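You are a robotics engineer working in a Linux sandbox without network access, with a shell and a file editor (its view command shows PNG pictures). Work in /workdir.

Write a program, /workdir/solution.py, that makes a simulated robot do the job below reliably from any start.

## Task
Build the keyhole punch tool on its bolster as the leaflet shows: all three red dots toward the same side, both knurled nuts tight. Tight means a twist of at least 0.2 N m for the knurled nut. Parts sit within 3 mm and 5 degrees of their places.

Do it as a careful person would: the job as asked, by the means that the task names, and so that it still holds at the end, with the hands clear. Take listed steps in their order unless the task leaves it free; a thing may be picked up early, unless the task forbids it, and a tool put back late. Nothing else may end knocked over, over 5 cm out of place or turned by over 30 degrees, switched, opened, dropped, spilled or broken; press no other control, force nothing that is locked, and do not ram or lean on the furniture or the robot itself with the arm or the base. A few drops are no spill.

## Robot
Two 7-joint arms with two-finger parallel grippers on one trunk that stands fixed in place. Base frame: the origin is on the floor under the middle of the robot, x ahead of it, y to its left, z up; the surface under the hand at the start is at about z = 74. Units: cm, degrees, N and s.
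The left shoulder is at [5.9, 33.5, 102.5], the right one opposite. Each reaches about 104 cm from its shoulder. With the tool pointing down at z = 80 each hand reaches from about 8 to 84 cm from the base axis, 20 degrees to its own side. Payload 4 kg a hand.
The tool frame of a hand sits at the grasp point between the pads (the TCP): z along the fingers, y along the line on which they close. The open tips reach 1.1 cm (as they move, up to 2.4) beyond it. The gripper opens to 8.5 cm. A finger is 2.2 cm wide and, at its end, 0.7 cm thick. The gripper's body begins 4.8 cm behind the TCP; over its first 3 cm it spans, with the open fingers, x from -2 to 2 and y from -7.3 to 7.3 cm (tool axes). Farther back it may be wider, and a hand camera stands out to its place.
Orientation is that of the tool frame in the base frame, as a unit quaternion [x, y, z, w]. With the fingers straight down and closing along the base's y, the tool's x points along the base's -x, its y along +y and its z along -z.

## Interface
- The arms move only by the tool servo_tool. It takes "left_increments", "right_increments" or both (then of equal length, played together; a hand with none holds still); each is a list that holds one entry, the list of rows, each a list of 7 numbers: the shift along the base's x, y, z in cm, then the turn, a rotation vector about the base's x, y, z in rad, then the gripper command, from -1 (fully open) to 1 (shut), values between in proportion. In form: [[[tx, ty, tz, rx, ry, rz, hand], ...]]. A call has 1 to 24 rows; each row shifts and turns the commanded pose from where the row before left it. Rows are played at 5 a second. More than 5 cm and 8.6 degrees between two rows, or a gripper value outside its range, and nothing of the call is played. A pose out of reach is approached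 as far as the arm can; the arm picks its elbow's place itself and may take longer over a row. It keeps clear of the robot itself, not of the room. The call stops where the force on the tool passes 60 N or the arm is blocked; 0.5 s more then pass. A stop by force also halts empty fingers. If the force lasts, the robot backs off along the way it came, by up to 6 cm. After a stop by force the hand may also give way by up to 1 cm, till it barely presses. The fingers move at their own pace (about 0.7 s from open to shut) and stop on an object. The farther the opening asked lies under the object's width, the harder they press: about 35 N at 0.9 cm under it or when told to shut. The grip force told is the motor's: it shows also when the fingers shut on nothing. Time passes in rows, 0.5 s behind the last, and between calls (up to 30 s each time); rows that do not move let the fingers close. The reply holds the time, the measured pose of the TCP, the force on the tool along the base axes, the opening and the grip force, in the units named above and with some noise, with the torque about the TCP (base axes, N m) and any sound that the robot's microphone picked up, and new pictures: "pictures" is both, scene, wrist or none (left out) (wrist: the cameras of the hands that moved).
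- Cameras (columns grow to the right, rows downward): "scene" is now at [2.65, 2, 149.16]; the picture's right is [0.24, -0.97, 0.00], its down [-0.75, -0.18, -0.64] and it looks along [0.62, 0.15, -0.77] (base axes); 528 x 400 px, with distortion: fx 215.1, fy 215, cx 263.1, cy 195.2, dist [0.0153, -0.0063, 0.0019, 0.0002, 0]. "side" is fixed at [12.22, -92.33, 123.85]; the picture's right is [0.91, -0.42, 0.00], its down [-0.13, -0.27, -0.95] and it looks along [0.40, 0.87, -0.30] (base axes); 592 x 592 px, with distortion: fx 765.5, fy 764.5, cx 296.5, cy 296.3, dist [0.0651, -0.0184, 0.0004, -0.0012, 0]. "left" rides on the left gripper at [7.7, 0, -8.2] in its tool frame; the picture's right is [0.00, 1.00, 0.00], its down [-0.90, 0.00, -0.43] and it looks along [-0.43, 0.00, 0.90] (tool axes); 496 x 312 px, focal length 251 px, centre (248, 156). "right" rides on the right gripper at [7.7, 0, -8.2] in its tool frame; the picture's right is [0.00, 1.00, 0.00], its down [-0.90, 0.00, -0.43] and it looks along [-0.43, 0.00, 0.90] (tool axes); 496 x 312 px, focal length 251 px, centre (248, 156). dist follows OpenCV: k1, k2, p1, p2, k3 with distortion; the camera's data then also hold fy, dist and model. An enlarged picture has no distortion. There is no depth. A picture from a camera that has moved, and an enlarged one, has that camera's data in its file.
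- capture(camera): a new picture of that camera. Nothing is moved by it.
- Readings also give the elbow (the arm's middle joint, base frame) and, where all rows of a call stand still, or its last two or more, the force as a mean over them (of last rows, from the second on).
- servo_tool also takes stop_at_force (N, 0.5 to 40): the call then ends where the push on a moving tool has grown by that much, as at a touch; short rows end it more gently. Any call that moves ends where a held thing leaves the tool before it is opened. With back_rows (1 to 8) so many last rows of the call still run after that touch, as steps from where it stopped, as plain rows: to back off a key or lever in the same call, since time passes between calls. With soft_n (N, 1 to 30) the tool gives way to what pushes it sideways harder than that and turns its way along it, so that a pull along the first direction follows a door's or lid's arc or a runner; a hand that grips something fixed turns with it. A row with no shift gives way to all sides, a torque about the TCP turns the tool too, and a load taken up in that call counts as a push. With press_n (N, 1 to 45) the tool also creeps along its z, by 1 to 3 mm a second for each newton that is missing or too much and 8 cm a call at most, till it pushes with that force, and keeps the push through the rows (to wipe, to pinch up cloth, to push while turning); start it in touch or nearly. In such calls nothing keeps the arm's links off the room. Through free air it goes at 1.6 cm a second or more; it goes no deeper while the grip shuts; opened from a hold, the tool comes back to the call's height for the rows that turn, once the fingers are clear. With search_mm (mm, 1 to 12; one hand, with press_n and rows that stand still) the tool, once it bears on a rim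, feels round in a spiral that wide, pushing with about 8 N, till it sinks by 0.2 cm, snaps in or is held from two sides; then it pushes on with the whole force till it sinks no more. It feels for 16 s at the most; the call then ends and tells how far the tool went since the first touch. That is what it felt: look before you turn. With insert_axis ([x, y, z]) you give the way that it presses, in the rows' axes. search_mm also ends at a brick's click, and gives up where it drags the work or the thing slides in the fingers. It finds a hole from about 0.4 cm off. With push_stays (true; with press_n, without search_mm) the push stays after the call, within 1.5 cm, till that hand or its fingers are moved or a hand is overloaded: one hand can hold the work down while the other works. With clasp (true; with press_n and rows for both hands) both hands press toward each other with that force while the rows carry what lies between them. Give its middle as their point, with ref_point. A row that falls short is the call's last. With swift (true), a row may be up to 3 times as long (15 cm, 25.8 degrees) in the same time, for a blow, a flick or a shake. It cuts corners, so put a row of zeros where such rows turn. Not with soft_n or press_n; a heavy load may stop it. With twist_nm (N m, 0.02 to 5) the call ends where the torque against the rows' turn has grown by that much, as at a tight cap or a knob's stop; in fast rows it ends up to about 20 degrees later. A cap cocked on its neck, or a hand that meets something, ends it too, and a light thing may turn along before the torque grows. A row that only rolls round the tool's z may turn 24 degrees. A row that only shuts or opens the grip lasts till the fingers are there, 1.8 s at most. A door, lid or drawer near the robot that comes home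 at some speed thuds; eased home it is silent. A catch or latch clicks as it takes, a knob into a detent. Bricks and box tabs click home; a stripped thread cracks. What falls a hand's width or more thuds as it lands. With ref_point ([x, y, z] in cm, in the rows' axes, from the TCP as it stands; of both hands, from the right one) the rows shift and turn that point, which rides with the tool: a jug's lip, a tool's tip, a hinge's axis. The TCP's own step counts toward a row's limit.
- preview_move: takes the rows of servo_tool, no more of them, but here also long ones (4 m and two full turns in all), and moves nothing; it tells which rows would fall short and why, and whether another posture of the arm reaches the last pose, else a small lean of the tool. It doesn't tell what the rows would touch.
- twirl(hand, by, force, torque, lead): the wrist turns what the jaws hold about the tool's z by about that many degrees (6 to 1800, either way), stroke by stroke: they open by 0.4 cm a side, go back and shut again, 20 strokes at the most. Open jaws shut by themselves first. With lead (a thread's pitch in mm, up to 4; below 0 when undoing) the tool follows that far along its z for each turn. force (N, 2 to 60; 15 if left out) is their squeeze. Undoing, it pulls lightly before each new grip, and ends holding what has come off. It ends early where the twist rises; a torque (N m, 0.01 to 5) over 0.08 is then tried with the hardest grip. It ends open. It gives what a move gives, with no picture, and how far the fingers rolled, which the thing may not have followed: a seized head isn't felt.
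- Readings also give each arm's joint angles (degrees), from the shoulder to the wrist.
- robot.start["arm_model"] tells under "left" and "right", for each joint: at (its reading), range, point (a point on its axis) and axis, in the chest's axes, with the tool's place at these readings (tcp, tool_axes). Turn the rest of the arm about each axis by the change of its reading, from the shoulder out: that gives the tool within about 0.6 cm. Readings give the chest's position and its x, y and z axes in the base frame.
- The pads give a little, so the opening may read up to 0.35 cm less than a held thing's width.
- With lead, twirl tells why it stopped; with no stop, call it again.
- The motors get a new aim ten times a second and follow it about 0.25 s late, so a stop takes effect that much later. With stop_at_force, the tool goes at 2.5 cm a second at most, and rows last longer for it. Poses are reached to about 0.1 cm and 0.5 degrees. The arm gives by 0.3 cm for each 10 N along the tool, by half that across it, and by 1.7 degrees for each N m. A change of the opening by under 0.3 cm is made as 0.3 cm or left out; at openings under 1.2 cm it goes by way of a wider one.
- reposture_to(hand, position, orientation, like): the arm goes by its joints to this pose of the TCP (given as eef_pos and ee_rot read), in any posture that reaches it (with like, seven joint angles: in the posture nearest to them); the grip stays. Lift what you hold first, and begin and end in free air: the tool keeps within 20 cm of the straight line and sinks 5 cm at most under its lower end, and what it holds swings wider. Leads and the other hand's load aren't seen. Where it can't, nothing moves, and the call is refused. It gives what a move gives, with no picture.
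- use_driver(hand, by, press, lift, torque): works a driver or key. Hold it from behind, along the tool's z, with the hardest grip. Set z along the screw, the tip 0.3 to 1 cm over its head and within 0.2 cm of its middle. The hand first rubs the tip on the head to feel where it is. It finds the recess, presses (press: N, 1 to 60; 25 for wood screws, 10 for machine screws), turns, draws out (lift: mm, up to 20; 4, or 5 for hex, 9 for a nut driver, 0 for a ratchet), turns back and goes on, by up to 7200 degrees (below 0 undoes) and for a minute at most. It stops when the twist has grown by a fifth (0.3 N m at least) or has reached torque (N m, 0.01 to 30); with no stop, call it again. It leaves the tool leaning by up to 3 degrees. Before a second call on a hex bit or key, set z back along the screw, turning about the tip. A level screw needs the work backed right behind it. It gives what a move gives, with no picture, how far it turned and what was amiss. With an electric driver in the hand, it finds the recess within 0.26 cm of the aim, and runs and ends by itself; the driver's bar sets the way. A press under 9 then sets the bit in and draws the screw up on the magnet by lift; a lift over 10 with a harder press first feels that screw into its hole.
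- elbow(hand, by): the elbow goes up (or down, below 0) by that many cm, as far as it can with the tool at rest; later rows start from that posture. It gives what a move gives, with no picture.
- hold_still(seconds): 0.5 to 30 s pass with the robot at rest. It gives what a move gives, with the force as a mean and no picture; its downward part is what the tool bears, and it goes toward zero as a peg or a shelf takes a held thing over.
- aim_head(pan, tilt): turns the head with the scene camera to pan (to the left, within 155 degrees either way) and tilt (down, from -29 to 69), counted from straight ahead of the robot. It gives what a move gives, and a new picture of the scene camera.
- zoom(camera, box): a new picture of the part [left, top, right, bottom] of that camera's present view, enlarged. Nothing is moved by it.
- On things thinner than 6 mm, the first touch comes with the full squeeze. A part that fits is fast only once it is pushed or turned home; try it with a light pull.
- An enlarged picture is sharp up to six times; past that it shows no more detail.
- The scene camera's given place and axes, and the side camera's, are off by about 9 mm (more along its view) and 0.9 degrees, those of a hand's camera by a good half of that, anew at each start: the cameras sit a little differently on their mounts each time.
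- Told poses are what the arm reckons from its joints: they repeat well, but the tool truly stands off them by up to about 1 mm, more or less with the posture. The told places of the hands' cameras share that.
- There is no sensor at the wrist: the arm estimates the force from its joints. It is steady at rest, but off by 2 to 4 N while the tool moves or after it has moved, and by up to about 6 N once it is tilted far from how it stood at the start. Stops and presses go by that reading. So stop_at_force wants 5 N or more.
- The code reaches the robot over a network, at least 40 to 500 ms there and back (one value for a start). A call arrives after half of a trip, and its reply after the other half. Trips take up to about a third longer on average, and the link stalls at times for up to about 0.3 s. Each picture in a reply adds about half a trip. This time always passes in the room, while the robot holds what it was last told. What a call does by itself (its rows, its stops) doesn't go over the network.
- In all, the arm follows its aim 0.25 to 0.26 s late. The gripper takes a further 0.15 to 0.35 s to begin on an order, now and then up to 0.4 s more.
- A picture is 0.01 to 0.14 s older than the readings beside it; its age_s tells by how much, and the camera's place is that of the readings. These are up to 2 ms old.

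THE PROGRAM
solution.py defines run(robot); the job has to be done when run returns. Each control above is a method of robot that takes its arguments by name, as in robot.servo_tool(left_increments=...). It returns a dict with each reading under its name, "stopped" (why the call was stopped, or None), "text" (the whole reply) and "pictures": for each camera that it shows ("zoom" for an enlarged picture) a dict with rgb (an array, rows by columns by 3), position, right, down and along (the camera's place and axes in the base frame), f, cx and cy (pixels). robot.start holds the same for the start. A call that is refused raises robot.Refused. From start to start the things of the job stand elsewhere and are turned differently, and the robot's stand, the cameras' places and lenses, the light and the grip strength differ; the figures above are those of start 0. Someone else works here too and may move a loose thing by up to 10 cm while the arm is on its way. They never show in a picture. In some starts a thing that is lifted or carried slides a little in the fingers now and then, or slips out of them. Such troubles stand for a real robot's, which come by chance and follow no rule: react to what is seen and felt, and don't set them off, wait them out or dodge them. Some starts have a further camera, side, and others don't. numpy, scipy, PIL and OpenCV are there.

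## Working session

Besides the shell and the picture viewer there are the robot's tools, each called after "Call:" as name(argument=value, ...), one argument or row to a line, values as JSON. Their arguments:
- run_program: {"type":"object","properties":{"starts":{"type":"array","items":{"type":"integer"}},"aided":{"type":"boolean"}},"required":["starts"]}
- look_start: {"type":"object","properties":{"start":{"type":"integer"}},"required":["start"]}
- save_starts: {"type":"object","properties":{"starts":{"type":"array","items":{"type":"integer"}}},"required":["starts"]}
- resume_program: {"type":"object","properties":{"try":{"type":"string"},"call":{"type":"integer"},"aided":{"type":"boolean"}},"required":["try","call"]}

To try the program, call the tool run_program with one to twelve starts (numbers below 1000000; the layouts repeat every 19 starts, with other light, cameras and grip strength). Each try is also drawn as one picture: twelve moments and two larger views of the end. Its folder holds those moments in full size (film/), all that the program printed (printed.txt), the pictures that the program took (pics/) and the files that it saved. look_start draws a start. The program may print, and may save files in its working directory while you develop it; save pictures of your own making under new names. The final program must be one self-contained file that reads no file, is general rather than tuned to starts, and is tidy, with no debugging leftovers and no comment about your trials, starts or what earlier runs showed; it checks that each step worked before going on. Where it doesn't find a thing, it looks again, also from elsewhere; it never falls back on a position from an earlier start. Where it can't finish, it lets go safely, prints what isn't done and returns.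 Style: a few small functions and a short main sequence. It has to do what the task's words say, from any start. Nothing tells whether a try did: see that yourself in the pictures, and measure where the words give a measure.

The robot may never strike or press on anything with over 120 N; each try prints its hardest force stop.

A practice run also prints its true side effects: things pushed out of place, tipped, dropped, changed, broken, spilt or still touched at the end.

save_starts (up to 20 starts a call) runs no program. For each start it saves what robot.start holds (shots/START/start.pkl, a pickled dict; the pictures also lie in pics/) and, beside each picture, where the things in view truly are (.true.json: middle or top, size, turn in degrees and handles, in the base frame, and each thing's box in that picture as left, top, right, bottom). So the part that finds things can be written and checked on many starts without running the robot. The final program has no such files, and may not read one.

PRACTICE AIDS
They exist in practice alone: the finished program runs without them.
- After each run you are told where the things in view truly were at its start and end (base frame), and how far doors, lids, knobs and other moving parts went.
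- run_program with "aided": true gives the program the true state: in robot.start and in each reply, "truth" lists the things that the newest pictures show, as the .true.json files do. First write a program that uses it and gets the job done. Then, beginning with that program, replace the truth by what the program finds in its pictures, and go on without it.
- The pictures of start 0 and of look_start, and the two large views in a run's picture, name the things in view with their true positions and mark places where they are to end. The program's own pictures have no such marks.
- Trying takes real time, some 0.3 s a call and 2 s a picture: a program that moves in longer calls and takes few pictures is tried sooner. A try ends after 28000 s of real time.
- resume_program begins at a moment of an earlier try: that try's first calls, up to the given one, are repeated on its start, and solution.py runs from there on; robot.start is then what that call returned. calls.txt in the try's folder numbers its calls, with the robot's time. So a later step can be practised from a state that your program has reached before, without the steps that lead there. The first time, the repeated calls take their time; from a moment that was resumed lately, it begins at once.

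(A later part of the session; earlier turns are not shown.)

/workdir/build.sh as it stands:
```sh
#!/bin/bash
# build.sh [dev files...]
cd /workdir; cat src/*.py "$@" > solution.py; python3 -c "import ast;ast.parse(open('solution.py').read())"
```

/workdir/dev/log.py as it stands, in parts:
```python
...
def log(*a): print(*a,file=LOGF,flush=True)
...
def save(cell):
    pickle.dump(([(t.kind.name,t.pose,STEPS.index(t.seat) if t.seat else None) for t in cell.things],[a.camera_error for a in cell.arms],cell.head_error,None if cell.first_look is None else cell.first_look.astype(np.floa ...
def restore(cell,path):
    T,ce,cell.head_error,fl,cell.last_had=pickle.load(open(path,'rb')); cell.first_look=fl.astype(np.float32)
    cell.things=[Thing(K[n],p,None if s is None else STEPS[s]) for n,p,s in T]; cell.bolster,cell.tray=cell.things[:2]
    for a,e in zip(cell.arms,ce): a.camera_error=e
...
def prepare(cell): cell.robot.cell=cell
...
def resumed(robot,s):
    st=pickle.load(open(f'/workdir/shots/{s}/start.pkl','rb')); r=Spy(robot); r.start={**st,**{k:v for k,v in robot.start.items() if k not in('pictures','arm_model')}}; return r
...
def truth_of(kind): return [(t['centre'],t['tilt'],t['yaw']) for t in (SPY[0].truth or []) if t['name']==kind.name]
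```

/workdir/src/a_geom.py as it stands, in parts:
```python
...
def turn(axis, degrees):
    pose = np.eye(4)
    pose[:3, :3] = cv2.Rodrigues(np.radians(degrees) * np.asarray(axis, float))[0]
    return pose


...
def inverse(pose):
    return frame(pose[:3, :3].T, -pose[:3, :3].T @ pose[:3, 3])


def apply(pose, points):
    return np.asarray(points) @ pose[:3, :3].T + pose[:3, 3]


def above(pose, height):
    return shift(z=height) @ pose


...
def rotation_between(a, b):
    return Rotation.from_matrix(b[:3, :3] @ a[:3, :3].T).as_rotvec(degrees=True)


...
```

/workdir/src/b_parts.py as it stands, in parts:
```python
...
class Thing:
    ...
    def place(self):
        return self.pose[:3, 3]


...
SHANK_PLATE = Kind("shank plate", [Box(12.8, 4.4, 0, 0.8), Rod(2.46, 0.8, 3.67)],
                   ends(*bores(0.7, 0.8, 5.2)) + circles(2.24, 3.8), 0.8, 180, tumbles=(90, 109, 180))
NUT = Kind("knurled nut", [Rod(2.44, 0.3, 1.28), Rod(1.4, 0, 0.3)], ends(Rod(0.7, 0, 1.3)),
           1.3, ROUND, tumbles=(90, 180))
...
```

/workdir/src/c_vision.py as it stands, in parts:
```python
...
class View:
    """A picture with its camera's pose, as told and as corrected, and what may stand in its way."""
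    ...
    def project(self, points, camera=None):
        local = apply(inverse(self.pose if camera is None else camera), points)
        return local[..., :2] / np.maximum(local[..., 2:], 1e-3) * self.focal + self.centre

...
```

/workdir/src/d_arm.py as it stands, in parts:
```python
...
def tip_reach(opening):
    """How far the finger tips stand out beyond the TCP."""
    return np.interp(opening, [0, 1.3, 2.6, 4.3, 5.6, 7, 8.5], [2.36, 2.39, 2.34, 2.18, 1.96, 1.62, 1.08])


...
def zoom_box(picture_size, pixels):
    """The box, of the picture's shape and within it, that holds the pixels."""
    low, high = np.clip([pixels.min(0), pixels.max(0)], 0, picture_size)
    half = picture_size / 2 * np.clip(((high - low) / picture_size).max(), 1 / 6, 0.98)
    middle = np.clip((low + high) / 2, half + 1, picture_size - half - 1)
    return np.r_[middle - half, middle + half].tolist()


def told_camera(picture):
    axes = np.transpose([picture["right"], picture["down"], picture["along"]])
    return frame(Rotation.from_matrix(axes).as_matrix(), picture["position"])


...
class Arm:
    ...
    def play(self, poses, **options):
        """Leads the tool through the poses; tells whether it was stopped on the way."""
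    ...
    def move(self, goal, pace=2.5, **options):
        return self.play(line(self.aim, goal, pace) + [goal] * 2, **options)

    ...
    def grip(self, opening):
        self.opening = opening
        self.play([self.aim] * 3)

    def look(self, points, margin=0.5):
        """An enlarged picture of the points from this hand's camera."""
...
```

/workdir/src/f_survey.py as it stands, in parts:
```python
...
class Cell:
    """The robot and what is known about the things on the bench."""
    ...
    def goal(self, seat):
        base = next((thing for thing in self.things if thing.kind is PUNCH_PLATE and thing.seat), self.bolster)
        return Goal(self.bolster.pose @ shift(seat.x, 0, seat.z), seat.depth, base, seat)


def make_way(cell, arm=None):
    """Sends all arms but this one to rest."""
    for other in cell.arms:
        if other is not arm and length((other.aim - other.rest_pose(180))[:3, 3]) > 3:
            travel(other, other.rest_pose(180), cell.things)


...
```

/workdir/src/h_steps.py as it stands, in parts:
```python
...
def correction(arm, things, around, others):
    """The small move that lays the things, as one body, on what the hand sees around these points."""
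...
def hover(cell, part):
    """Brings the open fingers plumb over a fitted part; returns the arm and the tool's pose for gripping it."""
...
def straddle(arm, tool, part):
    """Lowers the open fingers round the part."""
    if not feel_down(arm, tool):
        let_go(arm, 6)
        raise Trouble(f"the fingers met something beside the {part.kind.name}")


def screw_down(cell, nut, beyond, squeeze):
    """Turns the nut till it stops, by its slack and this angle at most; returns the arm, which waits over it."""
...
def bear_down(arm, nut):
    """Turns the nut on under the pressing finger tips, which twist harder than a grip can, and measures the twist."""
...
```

```bash
cd /workdir && cat dev/e12.py; grep -n "^X\|^nut" runs/035_start42/log.txt | cut -c1-400; grep -h "^nut" runs/020_start*/log.txt | cut -c1-170; grep -n "NUT\|THREAD\|PITCH" src/b*.py
```

```text
def tr(cell,arm):
    arm.look(cell.bolster.place[None]+10*Z,14); out=truth_of(NUT)+truth_of(SHANK_PLATE)
    p=cell.robot.capture(camera='scene')['pictures']['scene']; out+=truth_of(NUT)+truth_of(SHANK_PLATE)
    return ' '.join(sorted({f'y{c[1]:04.1f} z{c[2]} t{t} a{y:.0f};' for c,t,y in out}))
def run(robot):
    robot=resumed(robot,4); cell=Cell(robot); prepare(cell); restore(cell,'/workdir/runs/020_start42/state'+str(max(n for n in (int(f.split('state')[-1][:-4]) for f in __import__('glob').glob('/workdir/runs/020_start42/state*')) if n<395))+'.pkl')
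    for a in cell.arms: a.opening=a.width
    nuts=[t for t in cell.things if t.kind is NUT]
    def leave(arm):
        arm.aim, arm.opening = arm.pose, max(arm.width, 3.5)
        arm.move(above(arm.aim, 5), 1.5); arm.move(arm.aim @ turn(Z, -arm.roll_sense * arm.joints[-1]))
    def tw(arm,by,**k):
        done=0; st=None
        while abs(done)<abs(by)-6 and not st:
            r=robot.twirl(hand=arm.side,by=float(np.clip(by-done,-1800,1800)),**k); arm.read(r); done+=r['fingers rolled']; st=r['stopped']
        arm.aim=arm.pose; return done,(st or '')[-30:]
    def ang(arm):
        arm.look(cell.bolster.place[None]+10*Z,14); out=truth_of(NUT); sp=truth_of(SHANK_PLATE)
        if len(out)<2: robot.capture(camera='scene'); out+=truth_of(NUT)
        d={int(c[1]>9):wrapped((91 if c[1]>9 else -75)-y) for c,t,y in out}; return f"({d.get(0)},{d.get(1)},t{sp[0][1] if sp else ''})".replace('.0','')
    def at(n): nut=nuts[n]; return straddle(cell,nut,[nut,cell.goal(nut.seat).base])
    def strokes(n,*spec):
        arm=at(n); home=arm.aim; out=[]
        for o,deg in spec:
            if o<10:
                arm.grip(o); arm.play([arm.aim]*4+[arm.aim@turn(Z,deg*(i+1)/10) for i in range(10)]); t=arm.torque[2]; arm.grip(3.5); t-=arm.torque[2]; arm.move(home)
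            else:
                arm.move(above(home,1.4)); arm.grip(1.3); t0=arm.torque[2]
                st=arm.play([arm.aim]*8+[arm.aim@turn(Z,deg/5*(i+1)) for i in range(5)],press_n=o); t=np.nan if st else arm.torque[2]-t0; arm.move(above(arm.aim,.5))
            out.append(f'{o}/{deg}:{t:.2f}{ang(arm)}')
        log('X',n,*out); leave(arm)
    def run_(n,by,**k):
        arm=at(n); log('X run',n,tw(arm,by,lead=np.sign(by),**k),ang(arm)); leave(arm)
        if abs(by)>800 and not k: nuts[n].pose=above(nuts[n].pose,-by/3600*.75)
    L,H=(2.3,60),(0,30)
    run_(0,2080); strokes(0,L,L,L,L,L,H,H,(35,20),(35,20),(2.3,-30),(0,-20)); log('X',[t for t in robot.truth if t['name']==NUT.name][:1])
    run_(0,-1100); run_(1,2080); strokes(1,L,L,L,L,L,H,H,(35,20),(35,20),(2.3,-30),(0,-20),(0,-100))
    run_(0,950); strokes(0,L,L,L); strokes(1,L,L,L)
    for i in range(4):
        for n in (0,1): strokes(n,(0,10))
    for i in range(4):
        for n in (0,1): strokes(n,(40,10))
    for n in (0,1): run_(n,900,force=60,torque=.5)
    for n in (0,1): strokes(n,(0,-10))
    final(cell)
9:nut [58.   4.3 84.8] left 2160.0 None
21:nut [57.99 14.7  84.8 ] left 2160.0 None
31:nut [57.99 14.7  84.2 ] left 540.0 None
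49:nut twists True [0.31 0.28 0.33 0.24]
56:nut [58.   4.3 84.2] left 540.0 None
75:nut twists True [0.27 0.18 0.26 0.27]
77:X before [([58.1, 4.3, 84.8], 0, -87.0), ([58.1, 14.7, 84.8], 0, 61.0)] [([58.1, 9.5, 83.6], 0, 90.0)] [([58.2, 9.5, 85.3], 0, 90.0)] [([58.2, 17.7, 80.2], 0, -76.0), ([58.1, 1.3, 80.2], 0, -94.0)] [([58.1, 17.7, 79.1], 1, -77.0), ([58.0, 1.3, 79.1], 0, -77.0)]
91:X end [([58.0, 4.3, 84.8], 0, -87.0), ([58.0, 14.7, 84.8], 0, 62.0)] [([58.0, 9.5, 83.6], 0, 90.0)] [([58.0, 9.6, 85.3], 0, 90.0)] [([58.1, 17.8, 80.2], 0, -75.0), ([58.1, 1.3, 80.2], 0, -94.0)] [([58.0, 17.7, 79.1], 1, -77.0), ([58.0, 1.3, 79.1], 0, -77.0)]
nut [67.96  9.34 84.65] left 1620.0 
nut [67.94 19.74 84.65] left 2254.0 it turns too hard, or the strokes slip, at about 0.35 N m
nut [67.96  9.34 84.2 ] left 900.0 it turns too hard, or the strokes slip, at about 0.38 N m
nut [67.94 19.74 84.2 ] left 194.0 the twist at the wrist rose to the torque asked for
nut [67.96  9.34 84.2 ] left 825.0 it turns too hard, or the strokes slip, at about 0.39 N m
nut [63.03  9.71 84.65] left 1610.0 
nut [63.02 -0.69 84.65] right 2240.0 the twist at the wrist rose to the torque asked for
nut [63.03  9.71 84.2 ] left 492.0 the twist at the wrist rose to the torque asked for
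nut [63.02 -0.69 84.2 ] right 88.0 the twist at the wrist rose to the torque asked for
nut [63.03  9.71 84.2 ] left 10 the twist at the wrist rose to the torque asked for
nut [ 57.95 -10.7   84.65] right 1620.0 
nut [57.96 -0.3  84.65] right 2748.0 it turns too hard, or the strokes slip, at about 0.38 N m
nut [ 57.95 -10.7   84.2 ] right 387.0 it turns too hard, or the strokes slip, at about 0.23 N m
nut [ 57.95 -10.7   84.21] right 1484.0 
nut [ 57.95 -10.7   84.18] right 206.0 it turns too hard, or the strokes slip, at about 0.38 N m
nut [57.96 -0.3  84.2 ] right 1361.0 it turns too hard, or the strokes slip, at about 0.36 N m
nut [ 57.95 -10.7   84.18] right 786.0 the twist at the wrist rose to the torque asked for
nut [57.96 -0.3  84.2 ] right 254.0 it turns too hard, or the strokes slip, at about 0.38 N m
nut [57.99 -0.7  84.65] right 1620.0 
nut [57.97  9.7  84.65] left 2244.0 it turns too hard, or the strokes slip, at about 0.33 N m
nut [57.99 -0.7  84.2 ] right 435.0 it turns too hard, or the strokes slip, at about 0.23 N m
nut [57.99 -0.7  84.2 ] right 410.0 it turns too hard, or the strokes slip, at about 0.32 N m
nut [57.97  9.7  84.2 ] left 384.0 it turns too hard, or the strokes slip, at about 0.35 N m
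nut [57.99 -0.7  84.2 ] right 719.0 it turns too hard, or the strokes slip, at about 0.31 N m
nut [57.97  9.7  84.2 ] left 598.0 it turns too hard, or the strokes slip, at about 0.31 N m
nut [58.    4.3  84.65] left 1620.0 
nut [57.99 14.7  84.65] left 2261.0 it turns too hard, or the strokes slip, at about 0.28 N m
nut [58.   4.3 84.2] left 444.0 it turns too hard, or the strokes slip, at about 0.25 N m
nut [57.99 14.7  84.2 ] left 1440.0 
nut [57.99 14.7  84.19] left 1440.0 
nut [57.99 14.7  84.21] left 625.0 it turns too hard, or the strokes slip, at about 0.29 N m
nut [58.   4.3 84.2] left 1440.0 
nut [58.    4.3  84.19] left 1440.0 
nut [58.    4.3  84.22] left 320.0 it turns too hard, or the strokes slip, at about 0.28 N m
nut [57.99 14.7  84.2 ] left 1440.0 
nut [57.99 14.7  84.18] left 1165.0 it turns too hard, or the strokes slip, at about 0.28 N m
nut [58.   4.3 84.2] left 1040.0 it turns too hard, or the strokes slip, at about 0.31 N m
nut [57.99 14.7  84.18] left 1440.0 
nut [57.99 14.7  84.19] left 1277.0 it turns too hard, or the strokes slip, at about 0.36 N m
nut [58.   4.3 84.2] left 564.0 it turns too hard, or the strokes slip, at about 0.30 N m
nut [57.99 14.7  84.19] left 1364.0 it turns too hard, or the strokes slip, at about 0.32 N m
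nut [58.   4.3 84.2] left 605.0 it turns too hard, or the strokes slip, at about 0.30 N m
nut [57.94  9.77 84.65] left 1620.0 
nut [57.97 -0.63 84.65] right 2231.0 the twist at the wrist rose to the torque asked for
nut [57.94  9.77 84.2 ] left 571.0 the twist at the wrist rose to the torque asked for
nut [57.97 -0.63 84.2 ] right 264.0 the twist at the wrist rose to the torque asked for
nut [57.94  9.77 84.2 ] left 29.0 the twist at the wrist rose to the torque asked for
nut [57.98  9.71 84.65] left 1620.0 
nut [57.99 -0.69 84.65] right 2250.0 the twist at the wrist rose to the torque asked for
nut [57.98  9.71 84.2 ] left 503.0 the twist at the wrist rose to the torque asked for
nut [57.99 -0.69 84.2 ] right 361.0 the twist at the wrist rose to the torque asked for
nut [57.98  9.71 84.2 ] left 17.0 the twist at the wrist rose to the torque asked for
nut [62.99  4.25 84.65] left 1610.0 
nut [62.97 14.65 84.65] left 2215.0 the twist at the wrist rose to the torque asked for
nut [62.99  4.25 84.2 ] left 427.0 it turns too hard, or the strokes slip, at about 0.29 N m
nut [62.97 14.65 84.2 ] left 210.0 the twist at the wrist rose to the torque asked for
nut [62.99  4.25 84.2 ] left 27.0 the twist at the wrist rose to the torque asked for
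nut [57.97  9.38 84.65] left 1620.0 
nut [57.93 19.78 84.65] left 3060.0 
nut [57.93 19.78 84.17] left 190.0 the twist at the wrist rose to the torque asked for
nut [57.97  9.38 84.2 ] left 407.0 the twist at the wrist rose to the torque asked for
nut [57.93 19.78 84.17] left 1104.0 the twist at the wrist rose to the torque asked for
nut [57.97  9.38 84.2 ] left 657.0 the twist at the wrist rose to the torque asked for
nut [58.01  9.7  84.65] left 1620.0 
nut [58.02 -0.7  84.65] right 2250.0 the twist at the wrist rose to the torque asked for
nut [58.01  9.7  84.2 ] left 570.0 the twist at the wrist rose to the torque asked for
nut [58.02 -0.7  84.2 ] right 275.0 the twist at the wrist rose to the torque asked for
nut [58.01  9.7  84.2 ] left 208.0 the twist at the wrist rose to the torque asked for
102:NUT = Kind("knurled nut", [Rod(2.44, 0.3, 1.28), Rod(1.4, 0, 0.3)], ends(Rod(0.7, 0, 1.3)),
129:    NUT: [hold(2.46, 0.35)],
188:THREAD, PITCH = 0.6, 0.1
193:    (SHANK_PLATE, [0], 9.4, 2.2), (NUT, pair(5.2), 10.2 + THREAD, 1.4 - THREAD)) for x in xs]
```

```bash
cd /workdir && grep -n "twirl\|press_n" runs/035_start42/log.txt | cut -c1-520 | head -24; grep "^X" runs/032_start42/log.txt | cut -c1-200 | head -70
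```

```text
6:  #5 t921 twirl l0 {'by': 1800, 'lead': 1.0, 'force': 15, 'torque': 0.4} p[57.98, 4.48, 87.21] F[-3.3, -0.1, 0.7] T[0.18, -0.4, -0.11] w3.76 fingers rolled: 900.0 | strokes: 6
7:  #6 t981 twirl l0 {'by': 1260.0, 'lead': 1.0, 'force': 15, 'torque': 0.4} p[58.03, 4.47, 86.99] F[-1.0, -0.2, 2.7] T[0.31, 0.06, -0.25] w3.76 fingers rolled: 720.0 | strokes: 5
8:  #7 t1028 twirl l0 {'by': 540.0, 'lead': 1.0, 'force': 15, 'torque': 0.4} p[57.9, 4.47, 86.85] F[-1.5, 0.6, -0.6] T[0.07, -0.17, -0.05] w3.76 fingers rolled: 540.0 | strokes: 4
18:  #15 t1108 twirl l0 {'by': 1800, 'lead': 1.0, 'force': 15, 'torque': 0.4} p[57.98, 14.84, 87.28] F[-0.6, 0.9, 1.1] T[0.07, -0.01, 0.05] w3.81 fingers rolled: 900.0 | strokes: 6
19:  #16 t1180 twirl l0 {'by': 1260.0, 'lead': 1.0, 'force': 15, 'torque': 0.4} p[57.91, 14.74, 87.19] F[0.3, 0.3, 0.9] T[0.05, 0.11, -0.08] w3.76 fingers rolled: 900.0 | strokes: 6
20:  #17 t1213 twirl l0 {'by': 360.0, 'lead': 1.0, 'force': 15, 'torque': 0.4} p[57.96, 14.71, 87.16] F[-0.8, 1.0, 1.7] T[-0.04, -0.02, -0.05] w3.76 fingers rolled: 360.0 | strokes: 3
30:  #25 t1270 twirl l0 {'by': 540.0, 'lead': 1.0, 'force': 60, 'torque': 0.4} p[57.95, 14.78, 87.0] F[-1.3, 1.0, 1.3] T[-0.02, 0.07, -0.03] w3.81 fingers rolled: 540.0 | strokes: 4
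38:  #32 t1288 servo l12 {'press_n': 45, 'insert_axis': [0, 0, -1]} p[58.07, 14.71, 87.89] F[-12.0, 5.5, 45.7] T[0.24, 0.65, 0.21] w1.39 
41:  #35 t1294 servo l12 {'press_n': 45, 'insert_axis': [0, 0, -1]} p[58.07, 14.54, 87.87] F[-10.6, 4.0, 46.7] T[0.04, 0.64, 0.29] w1.51 
44:  #38 t1300 servo l12 {'press_n': 45, 'insert_axis': [0, 0, -1]} p[58.17, 14.63, 87.91] F[-9.2, 5.3, 45.0] T[-0.04, 0.46, 0.24] w1.45 
47:  #41 t1308 servo l12 {'press_n': 45, 'insert_axis': [0, 0, -1]} p[58.24, 14.56, 87.92] F[-8.9, 5.1, 42.2] T[0.04, 0.52, 0.28] w1.45 
55:  #47 t1367 twirl l0 {'by': 540.0, 'lead': 1.0, 'force': 60, 'torque': 0.4} p[57.95, 4.38, 86.97] F[1.6, 0.3, 0.6] T[0.12, 0.4, -0.06] w3.76 fingers rolled: 540.0 | strokes: 4
64:  #55 t1385 servo l12 {'press_n': 45, 'insert_axis': [0, 0, -1]} p[58.2, 4.19, 87.91] F[-9.7, 6.4, 44.7] T[0.13, 0.32, 0.16] w1.36 
67:  #58 t1392 servo l12 {'press_n': 45, 'insert_axis': [0, 0, -1]} p[58.25, 4.17, 87.9] F[-10.4, 6.0, 44.0] T[0.23, 0.55, 0.13] w1.36 
70:  #61 t1399 servo l12 {'press_n': 45, 'insert_axis': [0, 0, -1]} p[58.24, 4.13, 87.92] F[-10.0, 5.7, 42.7] T[0.08, 0.4, 0.33] w1.33 
73:  #64 t1405 servo l12 {'press_n': 45, 'insert_axis': [0, 0, -1]} p[58.21, 4.1, 87.92] F[-7.8, 5.2, 43.6] T[0.05, 0.66, 0.26] w1.36 
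X run 0 (2080.0, '') (-79,1,t0)
X 0 2.3/60:-0.02(-30,1,t0) 2.3/60:-0.01(26,1,t0) 2.3/60:0.00(30,1,t0) 2.3/60:-0.01(46,1,t0) 2.3/60:-0.01(56,1,t0) 0/30:0.05(86,1,t2) 0/30:0.05(116,1,t3) 35/20:0.16(135,1,t3) 35/20:0.08(135,0,t3) 2.3/-
X [{'name': 'knurled nut', 'centre': [58.0, 4.4, 84.8], 'size': [2.5, 2.5, 1.3], 'yaw': -172.0, 'tilt': 0, 'foot_top_z': [84.2, 85.5]}]
X run 0 (-1100.0, '') (73,0,t0)
X run 1 (2080.0, '') (73,-83,t0)
X 1 2.3/60:0.00(73,-30,t0) 2.3/60:0.00(73,26,t0) 2.3/60:0.00(73,31,t0) 2.3/60:0.02(73,45,t0) 2.3/60:-0.01(73,66,t2) 0/30:0.10(73,88,t2) 0/30:0.03(73,96,t2) 35/20:0.41(73,97,t2) 35/20:0.24(73,97,t2) 2.
X run 0 (950.0, '') (-59,-22,t0)
X 0 2.3/60:0.06(-12,-22,t0) 2.3/60:-0.04(-5,-22,t0) 2.3/60:-0.01(-4,-22,t0)
X 1 2.3/60:-0.03(-4,-19,t0) 2.3/60:0.01(-4,-17,t0) 2.3/60:-0.02(-4,-15,t0)
X 0 0/10:0.11(6,-15,t0)
X 1 0/10:0.07(6,-11,t0)
X 0 0/10:0.16(9,-11,t0)
X 1 0/10:0.14(9,-7,t0)
X 0 0/10:0.16(9,-7,t0)
X 1 0/10:0.18(9,-2,t0)
X 0 0/10:0.13(9,-2,t0)
X 1 0/10:0.17(9,6,t0)
X 0 40/10:0.41(13,6,t0)
X 1 40/10:0.37(14,12,t0)
X 0 40/10:0.24(14,12,t0)
X 1 40/10:0.31(14,15,t0)
X 0 40/10:0.20(18,15,t0)
X 1 40/10:0.45(18,15,t0)
X 0 40/10:0.31(18,15,t0)
X 1 40/10:0.34(18,15,t0)
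X run 0 (900.0, '') (22,17,t0)
X run 1 (900.0, '') (22,19,t0)
X 0 0/-10:-0.10(21,19,t0)
X 1 0/-10:0.00(21,18,t0)
```

```bash
cd /workdir && cat > dev/e14.py <<'EOF'

def show(cell,tag,arm=None):
    out=[]
    if arm: arm.look(cell.bolster.place[None]+10*Z,14); out+=truth_of(NUT)
    if len(out)<2: cell.robot.capture(camera='scene'); out+=truth_of(NUT)
    d={int(c[1]>cell.bolster.place[1]):y for c,t,y in out}; log('X',tag,d.get(0),d.get(1),truth_of(SHANK_PLATE)); save(cell)
def tighten(cell):
    nuts=[t for t in cell.things if t.kind is NUT]
    make_way(cell); show(cell,'start')
    for nut in nuts: arm=screw_down(cell,nut,0,15)
    show(cell,'down',arm)
    for nut in reversed(nuts): arm=screw_down(cell,nut,540,60)
    show(cell,'twirl60',arm)
    for nut in nuts:
        arm,tool=hover(cell,nut); tool=correction(arm,[nut,cell.goal(nut.seat).base],apply(nut.pose,NUT.hull),cell.things)@tool; arm.move(above(tool,3))
        with suppress(Trouble): bear_down(arm,nut)
    show(cell,'pressed',arm)
    for nut in reversed(nuts): arm=screw_down(cell,nut,900,60)
    show(cell,'twirl60 again',arm)
    cell.tight=True
EOF
./build.sh dev/log.py dev/e14.py
```

```text
(no output)
```

Call:
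run_program(
  starts=[49,50,53,56],
  aided=true,
)

```text
start 49: the program ran to its end; ended at 1882 s after 469 calls; force stops 0; side effects: none; picture: runs/037_start49/film.png
truly, at the start (base frame, cm): keyhole die middle [56.2, -32.8, 77.9], turned -88.0 degrees; keyhole punch middle [81.4, 2.6, 76.5], turned 154.0 degrees; stripper plate middle [43.4, 14.9, 74.4], turned -142.0 degrees; punch plate middle [74.2, 27.7, 75.9], turned -116.0 degrees; shank plate middle [60.8, 21.3, 75.9], turned -67.0 degrees; guide pillar middle [70.2, -20.7, 79.0], turned -88.0 degrees; round die middle [55.8, -21.2, 77.9], turned -88.0 degrees; stock guide middle [80.7, -17.4, 74.5], turned 146.0 degrees; die spring middle [63.0, -20.9, 78.3], turned -88.0 degrees; round punch middle [46.3, -24.9, 76.5], turned 93.0 degrees; guide pillar middle [70.4, -26.5, 79.0], turned -88.0 degrees; round die middle [56.0, -27.0, 77.9], turned -88.0 degrees; stock guide middle [73.6, -2.6, 74.5], turned -23.0 degrees; die spring middle [63.2, -26.7, 78.3], turned -88.0 degrees; round punch middle [82.2, -2.5, 76.5], turned 10.0 degrees; knurled nut middle [56.4, -38.6, 77.4], turned -88.0 degrees
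truly, at the end (base frame, cm): keyhole die middle [63.0, -0.5, 76.5], turned -90.0 degrees; keyhole punch middle [63.0, -0.4, 80.9], turned -90.0 degrees; stripper plate middle [63.1, -0.4, 78.3], turned -90.0 degrees; punch plate middle [63.0, -0.4, 83.6], turned 90.0 degrees; shank plate middle [63.0, -0.4, 85.3], turned -90.0 degrees; guide pillar middle [63.0, 7.7, 79.1], turned -79.0 degrees; round die middle [63.0, 2.7, 76.5], turned -15.0 degrees; stock guide middle [63.0, -5.7, 77.3], turned -90.0 degrees; die spring middle [63.1, 7.8, 80.2], turned -74.0 degrees; round punch middle [63.0, -3.6, 80.9], turned 153.0 degrees; guide pillar middle [63.0, -8.7, 79.1], turned -57.0 degrees; round die middle [63.0, -3.7, 76.5], turned 0.0 degrees; stock guide middle [63.0, 4.7, 77.3], turned -90.0 degrees; die spring middle [63.0, -8.6, 80.2], turned -61.0 degrees; round punch middle [63.0, 2.8, 80.9], turned 70.0 degrees; knurled nut middle [63.0, -5.6, 84.8], turned -78.0 degrees

start 50: the program ran to its end; ended at 1888 s after 484 calls; force stops 0; side effects: none; picture: runs/037_start50/film.png
truly, at the start (base frame, cm): keyhole die middle [54.3, -25.2, 77.9], turned -90.0 degrees; keyhole punch middle [44.0, -24.4, 76.5], turned 30.0 degrees; stripper plate middle [38.4, 27.0, 74.4], turned -141.0 degrees; punch plate middle [57.4, 28.3, 75.9], turned -104.0 degrees; shank plate middle [70.2, 23.7, 75.9], turned -60.0 degrees; guide pillar middle [68.7, -13.6, 79.0], turned -90.0 degrees; round die middle [54.3, -13.6, 77.9], turned -90.0 degrees; stock guide middle [76.5, -9.9, 74.5], turned 155.0 degrees; die spring middle [61.5, -13.6, 78.3], turned -90.0 degrees; round punch middle [74.5, -16.8, 76.5], turned -48.0 degrees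; guide pillar middle [68.7, -19.4, 79.0], turned -90.0 degrees; round die middle [54.3, -19.4, 77.9], turned -90.0 degrees; stock guide middle [76.1, 5.9, 74.5], turned 115.0 degrees; die spring middle [61.5, -19.4, 78.3], turned -90.0 degrees; round punch middle [41.6, -4.0, 76.5], turned -151.0 degrees; knurled nut middle [54.3, -31.0, 77.4], turned -90.0 degrees
truly, at the end (base frame, cm): keyhole die middle [58.0, 4.5, 76.5], turned -90.0 degrees; keyhole punch middle [58.1, 4.5, 80.9], turned -90.0 degrees; stripper plate middle [58.0, 4.5, 78.3], turned 90.0 degrees; punch plate middle [58.1, 4.5, 83.6], turned 90.0 degrees; shank plate middle [58.0, 4.4, 85.3], turned -90.0 degrees; guide pillar middle [58.1, 12.7, 79.1], turned -56.0 degrees; round die middle [58.0, 7.7, 76.5], turned -15.0 degrees; stock guide middle [58.0, -0.7, 77.3], turned 90.0 degrees; die spring middle [58.1, 12.7, 80.2], turned -59.0 degrees; round punch middle [58.0, 1.3, 80.9], turned 27.0 degrees; guide pillar middle [58.0, -3.7, 79.1], turned -79.0 degrees; round die middle [58.0, 1.3, 76.5], turned -15.0 degrees; stock guide middle [58.0, 9.7, 77.3], turned 90.0 degrees; die spring middle [57.9, -3.7, 80.2], turned -76.0 degrees; round punch middle [58.0, 7.7, 80.9], turned 179.0 degrees; knurled nut middle [58.0, -0.7, 84.8], turned -79.0 degrees

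start 53: the program ran to its end; ended at 1589 s after 470 calls; force stops 0; side effects: none; picture: runs/037_start53/film.png
truly, at the start (base frame, cm): keyhole die middle [48.1, -27.0, 77.9], turned -86.0 degrees; keyhole punch middle [69.7, -10.9, 76.5], turned 63.0 degrees; stripper plate middle [35.6, 24.2, 74.4], turned -130.0 degrees; punch plate middle [60.3, 36.0, 75.9], turned 54.0 degrees; shank plate middle [73.9, 17.3, 75.9], turned -69.0 degrees; guide pillar middle [61.5, -14.3, 79.0], turned -86.0 degrees; round die middle [47.2, -15.4, 77.9], turned -86.0 degrees; stock guide middle [45.0, 5.3, 74.5], turned 55.0 degrees; die spring middle [54.3, -14.9, 78.3], turned -86.0 degrees; round punch middle [42.4, -6.2, 76.5], turned 125.0 degrees; guide pillar middle [62.0, -20.1, 79.0], turned -86.0 degrees; round die middle [47.6, -21.2, 77.9], turned -86.0 degrees; stock guide middle [72.7, -1.5, 74.5], turned -167.0 degrees; die spring middle [54.8, -20.6, 78.3], turned -86.0 degrees; round punch middle [74.3, -10.6, 76.5], turned -115.0 degrees; knurled nut middle [48.5, -32.8, 77.4], turned -86.0 degrees
truly, at the end (base frame, cm): keyhole die middle [58.0, 4.5, 76.5], turned -90.0 degrees; keyhole punch middle [58.0, 4.5, 80.9], turned -90.0 degrees; stripper plate middle [58.0, 4.5, 78.3], turned -90.0 degrees; punch plate middle [58.0, 4.5, 83.6], turned -89.0 degrees; shank plate middle [58.0, 4.4, 85.3], turned -90.0 degrees; guide pillar middle [58.0, 12.7, 79.1], turned -57.0 degrees; round die middle [58.0, 7.7, 76.5], turned -15.0 degrees; stock guide middle [58.0, 9.7, 77.3], turned 90.0 degrees; die spring middle [58.1, 12.8, 80.2], turned -60.0 degrees; round punch middle [58.0, 7.7, 80.9], turned 96.0 degrees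; guide pillar middle [58.0, -3.7, 79.1], turned -79.0 degrees; round die middle [58.0, 1.3, 76.5], turned -15.0 degrees; stock guide middle [58.0, -0.6, 77.3], turned -90.0 degrees; die spring middle [58.0, -3.7, 80.2], turned -77.0 degrees; round punch middle [58.1, 1.3, 80.9], turned -38.0 degrees; knurled nut middle [58.1, -0.7, 84.8], turned -95.0 degrees

start 56: the program ran to its end; ended at 1618 s after 475 calls; force stops 0; side effects: none; picture: runs/037_start56/film.png
truly, at the start (base frame, cm): keyhole die middle [52.0, -25.3, 77.9], turned -89.0 degrees; keyhole punch middle [46.9, -30.2, 76.5], turned 59.0 degrees; stripper plate middle [39.0, 5.9, 74.4], turned -81.0 degrees; punch plate middle [41.3, 27.0, 75.9], turned -1.0 degrees; shank plate middle [68.0, 42.6, 75.9], turned 38.0 degrees; guide pillar middle [66.2, -13.4, 79.0], turned -89.0 degrees; round die middle [51.8, -13.7, 77.9], turned -89.0 degrees; stock guide middle [75.5, -6.0, 74.5], turned 87.0 degrees; die spring middle [59.0, -13.5, 78.3], turned -89.0 degrees; round punch middle [77.7, -2.0, 76.5], turned 53.0 degrees; guide pillar middle [66.3, -19.2, 79.0], turned -89.0 degrees; round die middle [51.9, -19.5, 77.9], turned -89.0 degrees; stock guide middle [70.4, 1.8, 74.5], turned -36.0 degrees; die spring middle [59.1, -19.3, 78.3], turned -89.0 degrees; round punch middle [73.9, -9.8, 76.5], turned -59.0 degrees; knurled nut middle [52.1, -31.1, 77.4], turned -89.0 degrees
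truly, at the end (base frame, cm): keyhole die middle [58.0, 4.5, 76.5], turned -90.0 degrees; keyhole punch middle [58.0, 4.5, 80.9], turned -90.0 degrees; stripper plate middle [58.0, 4.6, 78.3], turned -90.0 degrees; punch plate middle [58.0, 4.5, 83.6], turned -90.0 degrees; shank plate middle [57.9, 4.4, 85.3], turned 90.0 degrees; guide pillar middle [58.0, 12.7, 79.1], turned -57.0 degrees; round die middle [58.0, 7.8, 76.5], turned -135.0 degrees; stock guide middle [58.0, -0.7, 77.3], turned 90.0 degrees; die spring middle [58.1, 12.7, 80.2], turned -75.0 degrees; round punch middle [57.9, 7.7, 80.9], turned 99.0 degrees; guide pillar middle [58.0, -3.7, 79.1], turned -78.0 degrees; round die middle [58.0, 1.3, 76.5], turned -15.0 degrees; stock guide middle [58.0, 9.7, 77.3], turned -90.0 degrees; die spring middle [57.9, -3.7, 80.2], turned -76.0 degrees; round punch middle [57.9, 1.3, 80.9], turned 16.0 degrees; knurled nut middle [58.0, -0.7, 84.8], turned -75.0 degrees
A nut is tight, at about 0.20 N m.
```

```bash
cd /workdir; for s in 49 50 53 56; do echo == $s; grep "^X\|^nut" runs/037_start$s/log.txt | cut -c1-170; done; grep press_n.:.45 runs/037_start53/log.txt | head -5 | cut -c1-220
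```

```text
== 49
X start -45.0 None [([63.0, -0.5, 85.3], 0, -90.0)]
nut [63.04  4.74 84.8 ] left 2160.0 None
nut [63.05 -5.66 84.8 ] right 2160.0 None
X down -45.0 None [([63.0, -0.5, 85.3], 0, -91.0)]
nut [63.05 -5.66 84.2 ] right 520.0 the twist at the wrist rose to the torque asked for
nut [63.04  4.74 84.2 ] left 540.0 None
X twirl60 -78.0 None [([63.0, -0.5, 85.3], 0, -92.0)]
nut twists True [ 0.02 -0.02  0.14 -0.14 -0.08 -0.02  0.    0.03  0.05  0.04 -0.02  0.03]
nut twists True [-0.01  0.06  0.18  0.36 -0.03 -0.06 -0.01  0.13  0.04 -0.07 -0.07 -0.1 ]
X pressed -76.0 None [([63.3, -0.4, 85.3], 0, -90.0)]
nut [63.05 -5.66 84.2 ] right 400.0 the twist at the wrist rose to the torque asked for
nut [63.04  4.74 84.2 ] left 892.0 None
X twirl60 again -80.0 None [([63.1, -0.4, 85.3], 0, -92.0)]
== 50
X start -59.0 None [([58.0, 4.5, 85.3], 0, -90.0)]
nut [58.   -0.64 84.8 ] right 2160.0 None
nut [58.01  9.76 84.8 ] left 2160.0 None
X down -55.0 None [([57.9, 4.4, 85.3], 0, -90.0)]
nut [58.01  9.76 84.2 ] left 540.0 None
nut [58.   -0.64 84.2 ] right 540.0 None
X twirl60 -67.0 None [([57.9, 4.4, 85.3], 0, -92.0)]
nut twists True [ 0.07  0.09 -0.15  0.06 -0.12 -0.07 -0.1   0.09 -0.14 -0.2  -0.17 -0.02]
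nut twists True [-0.03 -0.05 -0.23 -0.1  -0.16 -0.03 -0.19  0.14  0.18 -0.03  0.03  0.17]
X pressed -75.0 None [([58.2, 4.4, 85.3], 0, -90.0)]
nut [58.01  9.76 84.2 ] left 900.0 None
nut [58.   -0.64 84.2 ] right 900.0 None
X twirl60 again -81.0 None [([57.9, 4.4, 85.3], 0, -92.0)]
== 53
X start -60.0 None [([58.1, 4.5, 85.3], 0, -90.0)]
nut [57.98  9.76 84.8 ] left 2160.0 None
nut [58.   -0.64 84.8 ] right 2160.0 None
X down -62.0 None [([58.1, 4.5, 85.3], 0, -91.0)]
nut [58.   -0.64 84.2 ] right 182.0 the twist at the wrist rose to the torque asked for
nut [57.98  9.76 84.2 ] left 10 the twist at the wrist rose to the torque asked for
X twirl60 -94.0 None [([58.0, 4.4, 85.3], 0, -92.0)]
nut twists True [ 0.11  0.03  0.04 -0.15  0.07 -0.01  0.03  0.16  0.07  0.24 -0.09 -0.26]
nut twists True [-0.02  0.32 -0.18  0.02 -0.03  0.02  0.05  0.19  0.13  0.23  0.23 -0.03]
X pressed -93.0 None [([58.2, 4.6, 85.3], 0, -91.0)]
nut [58.   -0.64 84.2 ] right 279.0 the twist at the wrist rose to the torque asked for
nut [57.98  9.76 84.2 ] left 17.0 the twist at the wrist rose to the torque asked for
X twirl60 again -97.0 None [([58.0, 4.5, 85.3], 0, -92.0)]
== 56
X start -59.0 None [([57.9, 4.5, 85.3], 0, 90.0)]
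nut [57.95 -0.59 84.8 ] right 2160.0 None
nut [57.93  9.81 84.8 ] left 2160.0 None
X down -52.0 None [([57.9, 4.5, 85.3], 0, 90.0)]
nut [57.93  9.81 84.2 ] left 540.0 None
nut [57.95 -0.59 84.2 ] right 540.0 None
X twirl60 -63.0 None [([57.9, 4.4, 85.3], 0, 89.0)]
nut twists True [-0.18  0.11  0.18  0.28  0.19  0.14  0.2 ]
nut twists True [ 0.14  0.08  0.32  0.18 -0.16  0.28  0.18  0.08  0.05 -0.1   0.25 -0.08]
X pressed -72.0 None [([58.1, 4.4, 85.3], 0, 89.0)]
nut [57.93  9.81 84.2 ] left 900.0 None
nut [57.95 -0.59 84.2 ] right 900.0 None
X twirl60 again -77.0 None [([58.0, 4.4, 85.3], 0, 88.0)]
  #359 t1240 servo l12 {'press_n': 45, 'insert_axis': [0, 0, -1]} p[58.26, 9.42, 87.96] F[-8.5, 5.7, 44.9] T[0.14, 0.86, 0.26] w1.04 
  #362 t1247 servo l12 {'press_n': 45, 'insert_axis': [0, 0, -1]} p[58.35, 9.43, 87.96] F[-8.4, 5.8, 44.6] T[-0.11, 0.87, 0.15] w1.41 
  #365 t1254 servo l12 {'press_n': 45, 'insert_axis': [0, 0, -1]} p[58.31, 9.42, 87.94] F[-6.5, 5.0, 42.9] T[-0.19, 0.86, 0.14] w1.41 
  #368 t1262 servo l12 {'press_n': 45, 'insert_axis': [0, 0, -1]} p[58.3, 9.47, 87.94] F[-7.9, 6.7, 44.7] T[-0.37, 1.04, -0.04] w1.41 
  #371 t1269 servo l12 {'press_n': 45, 'insert_axis': [0, 0, -1]} p[58.31, 9.5, 87.95] F[-8.9, 5.0, 45.2] T[-0.05, 0.81, 0.21] w1.44 
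```

```bash
cd /workdir
grep -n -B2 "^X" runs/037_start50/log.txt | cut -c1-140; ls runs/037_start50 | grep state | tr '\n' ' '; sed -n 60,104p src/b*.py
```

```text
439-   [v085 call 322]
440-  #323 t861 servo r19  p[43.48, -36.73, 111.02] F[-1.7, 1.1, -4.9] T[-0.1, -0.44, -0.01] w3.28 
441:X start -59.0 None [([58.0, 4.5, 85.3], 0, -90.0)]
--
465-  #344 t1247 servo l1  p[57.9, 9.69, 90.1] F[-1.4, -0.5, -0.7] T[-0.02, -0.14, 0.16] w3.81 
466-  #345 t1249 servo l5  p[58.0, 9.72, 90.44] F[0.5, 0.8, -0.5] T[-0.02, 0.27, 0.08] w3.81 
467:X down -55.0 None [([57.9, 4.4, 85.3], 0, -90.0)]
--
486-  #362 t1398 servo r1  p[57.76, -0.69, 89.8] F[-1.1, -1.3, -2.2] T[0.28, -0.36, 0.22] w3.76 
487-  #363 t1400 servo r4  p[57.88, -0.69, 89.88] F[1.4, -0.1, -3.3] T[0.09, -0.05, 0.03] w3.76 
488:X twirl60 -67.0 None [([57.9, 4.4, 85.3], 0, -92.0)]
--
576-nut twists True [-0.03 -0.05 -0.23 -0.1  -0.16 -0.03 -0.19  0.14  0.18 -0.03  0.03  0.17]
577-  #450 t1629 servo l6  p[58.0, 9.93, 91.92] F[-1.3, 0.1, 0.4] T[0.06, 0.04, 0.15] w1.36 
578:X pressed -75.0 None [([58.2, 4.4, 85.3], 0, -90.0)]
--
598-  #468 t1849 servo r5  p[57.89, -0.58, 89.91] F[0.4, -0.1, -3.5] T[0.06, -0.11, 0.11] w3.64 
599-  #469 t1851 servo r3  p[57.85, -0.62, 89.94] F[1.6, 0.0, -3.6] T[0.12, 0.02, -0.06] w3.64 
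600:X twirl60 again -81.0 None [([57.9, 4.4, 85.3], 0, -92.0)]
state107.pkl state124.pkl state139.pkl state154.pkl state171.pkl state187.pkl state202.pkl state221.pkl state240.pkl state256.pkl state273.pkl state291.pkl state307.pkl state322.pkl state324.pkl state347.pkl state365.pkl state452.pkl state46.pkl state471.pkl state481.pkl state61.pkl state76.pkl state91.pkl @dataclass(eq=False)
class Thing:
    kind: Kind
    pose: np.ndarray
    seat: "Seat" = None  # once it is fitted

    @property
    def place(self):
        return self.pose[:3, 3]


PINS = [Rod(0.6, 2.8, 3.58, x, y) for x in pair(5.2) for y in pair(2.8)]
BOLSTER = Kind("bolster", [Box(22, 11, 0, 2.8)] + PINS,
               [Box(2.63, 3.43, 2.8, 2.8)] + circles(2.22, 2.8, pair(3.2)) + circles(1.6, 2.8, pair(8.2))
               + circles(1.0, 2.8, ys=[-4.2]), 2.8, 360, dot=-4.2)
TRAY = Kind("tray", [Box(23.2, 21.6, 0, 2.8)],
            [Box(1.5, 2.3, 2.8, 2.8, 2.9, 7.2)] + circles(1.08, 2.8, [8.7], [0, 7.2])
            + circles(1.68, 2.8, [-8.7, -2.9], [7.2]), 2.8, 360)
LEAFLET = Kind("leaflet", [Box(42.4, 30.3, -12, 0.3, 0, 15.15)], [], 0.3, 360)
LEAFLET_SLOPE = 60
KEY_DIE = Kind("keyhole die", [Box(2.6, 3.4, 0.15, 2.2)],
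               circles(0.56, 2.2, ys=[-1.3]) + [Box(2.3, 3.1, 0, 0)]
               + ends(Rod(0.7, 0, 2.2, 0, 0.3), Box(0.35, 0.84, 0, 2.2, 0, -0.42)),
               2.2, 360, dot=-1.3, tumbles=(90, 180))
ROUND_DIE = Kind("round die", [Rod(2.18, 0.15, 2.18)], ends(Rod(0.64, 0, 2.2)) + circles(1.88, 0),
                 2.2, ROUND, tumbles=(90, 180))
GUIDE = Kind("stock guide", [Box(1.2, 8, 0, 1.1)], ends(*(Rod(0.64, 0, 1.1, 0, y) for y in pair(2.8))),
             1.1, 180, "brass", tumbles=(90,))
PILLAR = Kind("guide pillar", [Rod(1.6, 0.3, 9.1)], ends(Rod(1.2, 0, 9.4)), 9.4, ROUND, tumbles=(90,))
STRIPPER = Kind("stripper plate", [Box(20, 5.2, 0, 0.8)],
                ends(Box(0.97, 1.96, 0, 0.8), *bores(1.64, 0.8, 8.2), *bores(0.74, 0.8, 3.2)), 0.8, 180, tumbles=(90,))
SPRING = Kind("die spring", [Rod(2.79, 0.06, 2.96)], ends(Rod(1.74, 0, 3)), 3, ROUND, "blue", tumbles=(90,))
PUNCH_PLATE = Kind("punch plate", [Box(20, 4.4, 0, 0.9)] + [Rod(0.6, 0.9, 3.75, x) for x in pair(5.2)],
                   ends(Box(1.42, 2.22, 0, 0.9), *bores(1.64, 0.9, 8.2), *bores(1.0, 0.9, 3.2))
                   + circles(0.4, 3.9, pair(5.2)), 0.9, 180, tumbles=(90, 123))
KEY_PUNCH = Kind("keyhole punch", [Box(1.97, 2.76, 4.23, 4.97), Box(1.4, 2.2, 2, 4.23), Rod(0.66, 0, 2, 0, 0.3),
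                                   Box(0.3, 0.9, 0, 2, 0, -0.37)], circles(0.72, 5, ys=[-0.9]),
                 5, 360, dot=-0.9, tumbles=(83,))
ROUND_PUNCH = Kind("round punch", [Rod(1.42, 4.1, 4.98), Rod(1, 1.96, 4.1), Rod(0.6, 0, 1.96)], [],
                   5, ROUND, tumbles=(84,))
SHANK_PLATE = Kind("shank plate", [Box(12.8, 4.4, 0, 0.8), Rod(2.46, 0.8, 3.67)],
                   ends(*bores(0.7, 0.8, 5.2)) + circles(2.24, 3.8), 0.8, 180, tumbles=(90, 109, 180))
NUT = Kind("knurled nut", [Rod(2.44, 0.3, 1.28), Rod(1.4, 0, 0.3)], ends(Rod(0.7, 0, 1.3)),
           1.3, ROUND, tumbles=(90, 180))
PLATES = STRIPPER, PUNCH_PLATE, SHANK_PLATE
```

```bash
cd /workdir && cat > dev/nutlab.py <<'EOF'

def lab(robot,d,n):
    robot=resumed(robot,4); cell=Cell(robot); prepare(cell); restore(cell,f'/workdir/runs/{d}/state{n}.pkl')
    for a in cell.arms: a.opening=a.width
    return robot,cell,[t for t in cell.things if t.kind is NUT]
def angles(cell):
    "true yaw of both nuts relative to the shank plate"
    p=cell.robot.capture(camera='scene')['pictures']['scene'] if not hasattr(cell,'sv') else None
    if p: cell.sv=View(p,told_camera(p),cell.head_error)
    cell.robot.zoom(camera='scene',box=zoom_box(cell.sv.size,cell.sv.project(cell.bolster.place[None]+(17,0,12))))
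    d={int(c[1]>cell.bolster.place[1]):y for c,t,y in truth_of(NUT)}
    return f"{d.get(0)} {d.get(1)} {truth_of(SHANK_PLATE)} n{len(cell.robot.truth)}"
def over(cell,nut):
    arm,tool=hover(cell,nut); tool=correction(arm,[nut,cell.goal(nut.seat).base],apply(nut.pose,NUT.hull),cell.things)@tool; arm.move(above(tool,3)); return arm,tool
def FT(arm): r=arm.robot.last; return np.array(r[arm.side+'_contact_force']),np.array(r[arm.side+'_ft_torque'])
def st(arm,ref): F,T=FT(arm); return f"d{(arm.pose-ref)[:3,3]} r{rotation_between(ref,arm.pose)} F{F} T{T} w{arm.width} g{arm.robot.last[arm.side+'_gripper_force']} {(arm.robot.last['stopped'] or '')[:40]}"
EOF
cat > dev/e15.py <<'EOF'

def run(robot):
    robot,cell,nuts=lab(robot,'037_start50',365); log('X',angles(cell))
    for nut in nuts:
        arm,tool=over(cell,nut)
        straddle(arm,tool,nut); arm.grip(0); log('X grip',arm.side,st(arm,tool)); arm.grip(3.6); arm.move(above(tool,3))
        arm.grip(1.8)
        top=above(arm.aim,nut.place[2]+NUT.height+tip_reach(arm.opening)-arm.aim[2,3])
        arm.move(above(top,.3)); log('X over',st(arm,top))
        for i in range(9):
            F,T=FT(arm); fix=top@inverse(arm.pose)@arm.aim
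            fix=above(fix,arm.aim[2,3]-fix[2,3]-np.clip((45-F[2])*.035,-.5,.7))
            arm.move(fix); log('X press',(arm.aim-top)[:3,3],rotation_between(top,arm.aim),st(arm,top))
        for i in range(4):
            arm.play([arm.aim@turn(Z,2*(k+1)) for k in range(6)],twist_nm=.35); log('X roll',st(arm,top),angles(cell))
        arm.move(above(top,4),1); log('X off',st(arm,top),angles(cell))
EOF
./build.sh dev/log.py dev/nutlab.py dev/e15.py
```

```text
(no output)
```

Call:
resume_program(
  try="037_start50",
  call=365,
  aided=true,
)

```text
start 50: the program ran to its end; ended at 1513 s after 59 calls; force stops 0; side effects: none; picture: runs/038_start50/film.png
truly, at the start (base frame, cm): keyhole die middle [54.3, -25.2, 77.9], turned -90.0 degrees; keyhole punch middle [44.0, -24.4, 76.5], turned 30.0 degrees; stripper plate middle [38.4, 27.0, 74.4], turned -141.0 degrees; punch plate middle [57.4, 28.3, 75.9], turned -104.0 degrees; shank plate middle [70.2, 23.7, 75.9], turned -60.0 degrees; guide pillar middle [68.7, -13.6, 79.0], turned -90.0 degrees; round die middle [54.3, -13.6, 77.9], turned -90.0 degrees; stock guide middle [76.5, -9.9, 74.5], turned 155.0 degrees; die spring middle [61.5, -13.6, 78.3], turned -90.0 degrees; round punch middle [74.5, -16.8, 76.5], turned -48.0 degrees; guide pillar middle [68.7, -19.4, 79.0], turned -90.0 degrees; round die middle [54.3, -19.4, 77.9], turned -90.0 degrees; stock guide middle [76.1, 5.9, 74.5], turned 115.0 degrees; die spring middle [61.5, -19.4, 78.3], turned -90.0 degrees; round punch middle [41.6, -4.0, 76.5], turned -151.0 degrees; knurled nut middle [54.3, -31.0, 77.4], turned -90.0 degrees
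truly, at the end (base frame, cm): keyhole die middle [58.0, 4.5, 76.5], turned -90.0 degrees; keyhole punch middle [58.0, 4.5, 80.9], turned -91.0 degrees; stripper plate middle [58.0, 4.6, 78.3], turned 90.0 degrees; punch plate middle [58.0, 4.5, 83.6], turned 88.0 degrees; shank plate middle [58.0, 4.4, 85.3], turned -92.0 degrees; guide pillar middle [58.1, 12.7, 79.1], turned -56.0 degrees; round die middle [58.0, 7.7, 76.5], turned -15.0 degrees; stock guide middle [58.0, -0.7, 77.3], turned 90.0 degrees; die spring middle [58.1, 12.7, 80.2], turned -60.0 degrees; round punch middle [57.9, 1.3, 80.9], turned 26.0 degrees; guide pillar middle [57.9, -3.7, 79.1], turned -79.0 degrees; round die middle [58.0, 1.3, 76.5], turned -15.0 degrees; stock guide middle [58.0, 9.7, 77.3], turned 90.0 degrees; die spring middle [57.9, -3.7, 80.2], turned -76.0 degrees; round punch middle [58.1, 7.7, 80.9], turned 178.0 degrees; knurled nut middle [57.9, -0.7, 84.8], turned -72.0 degrees
```

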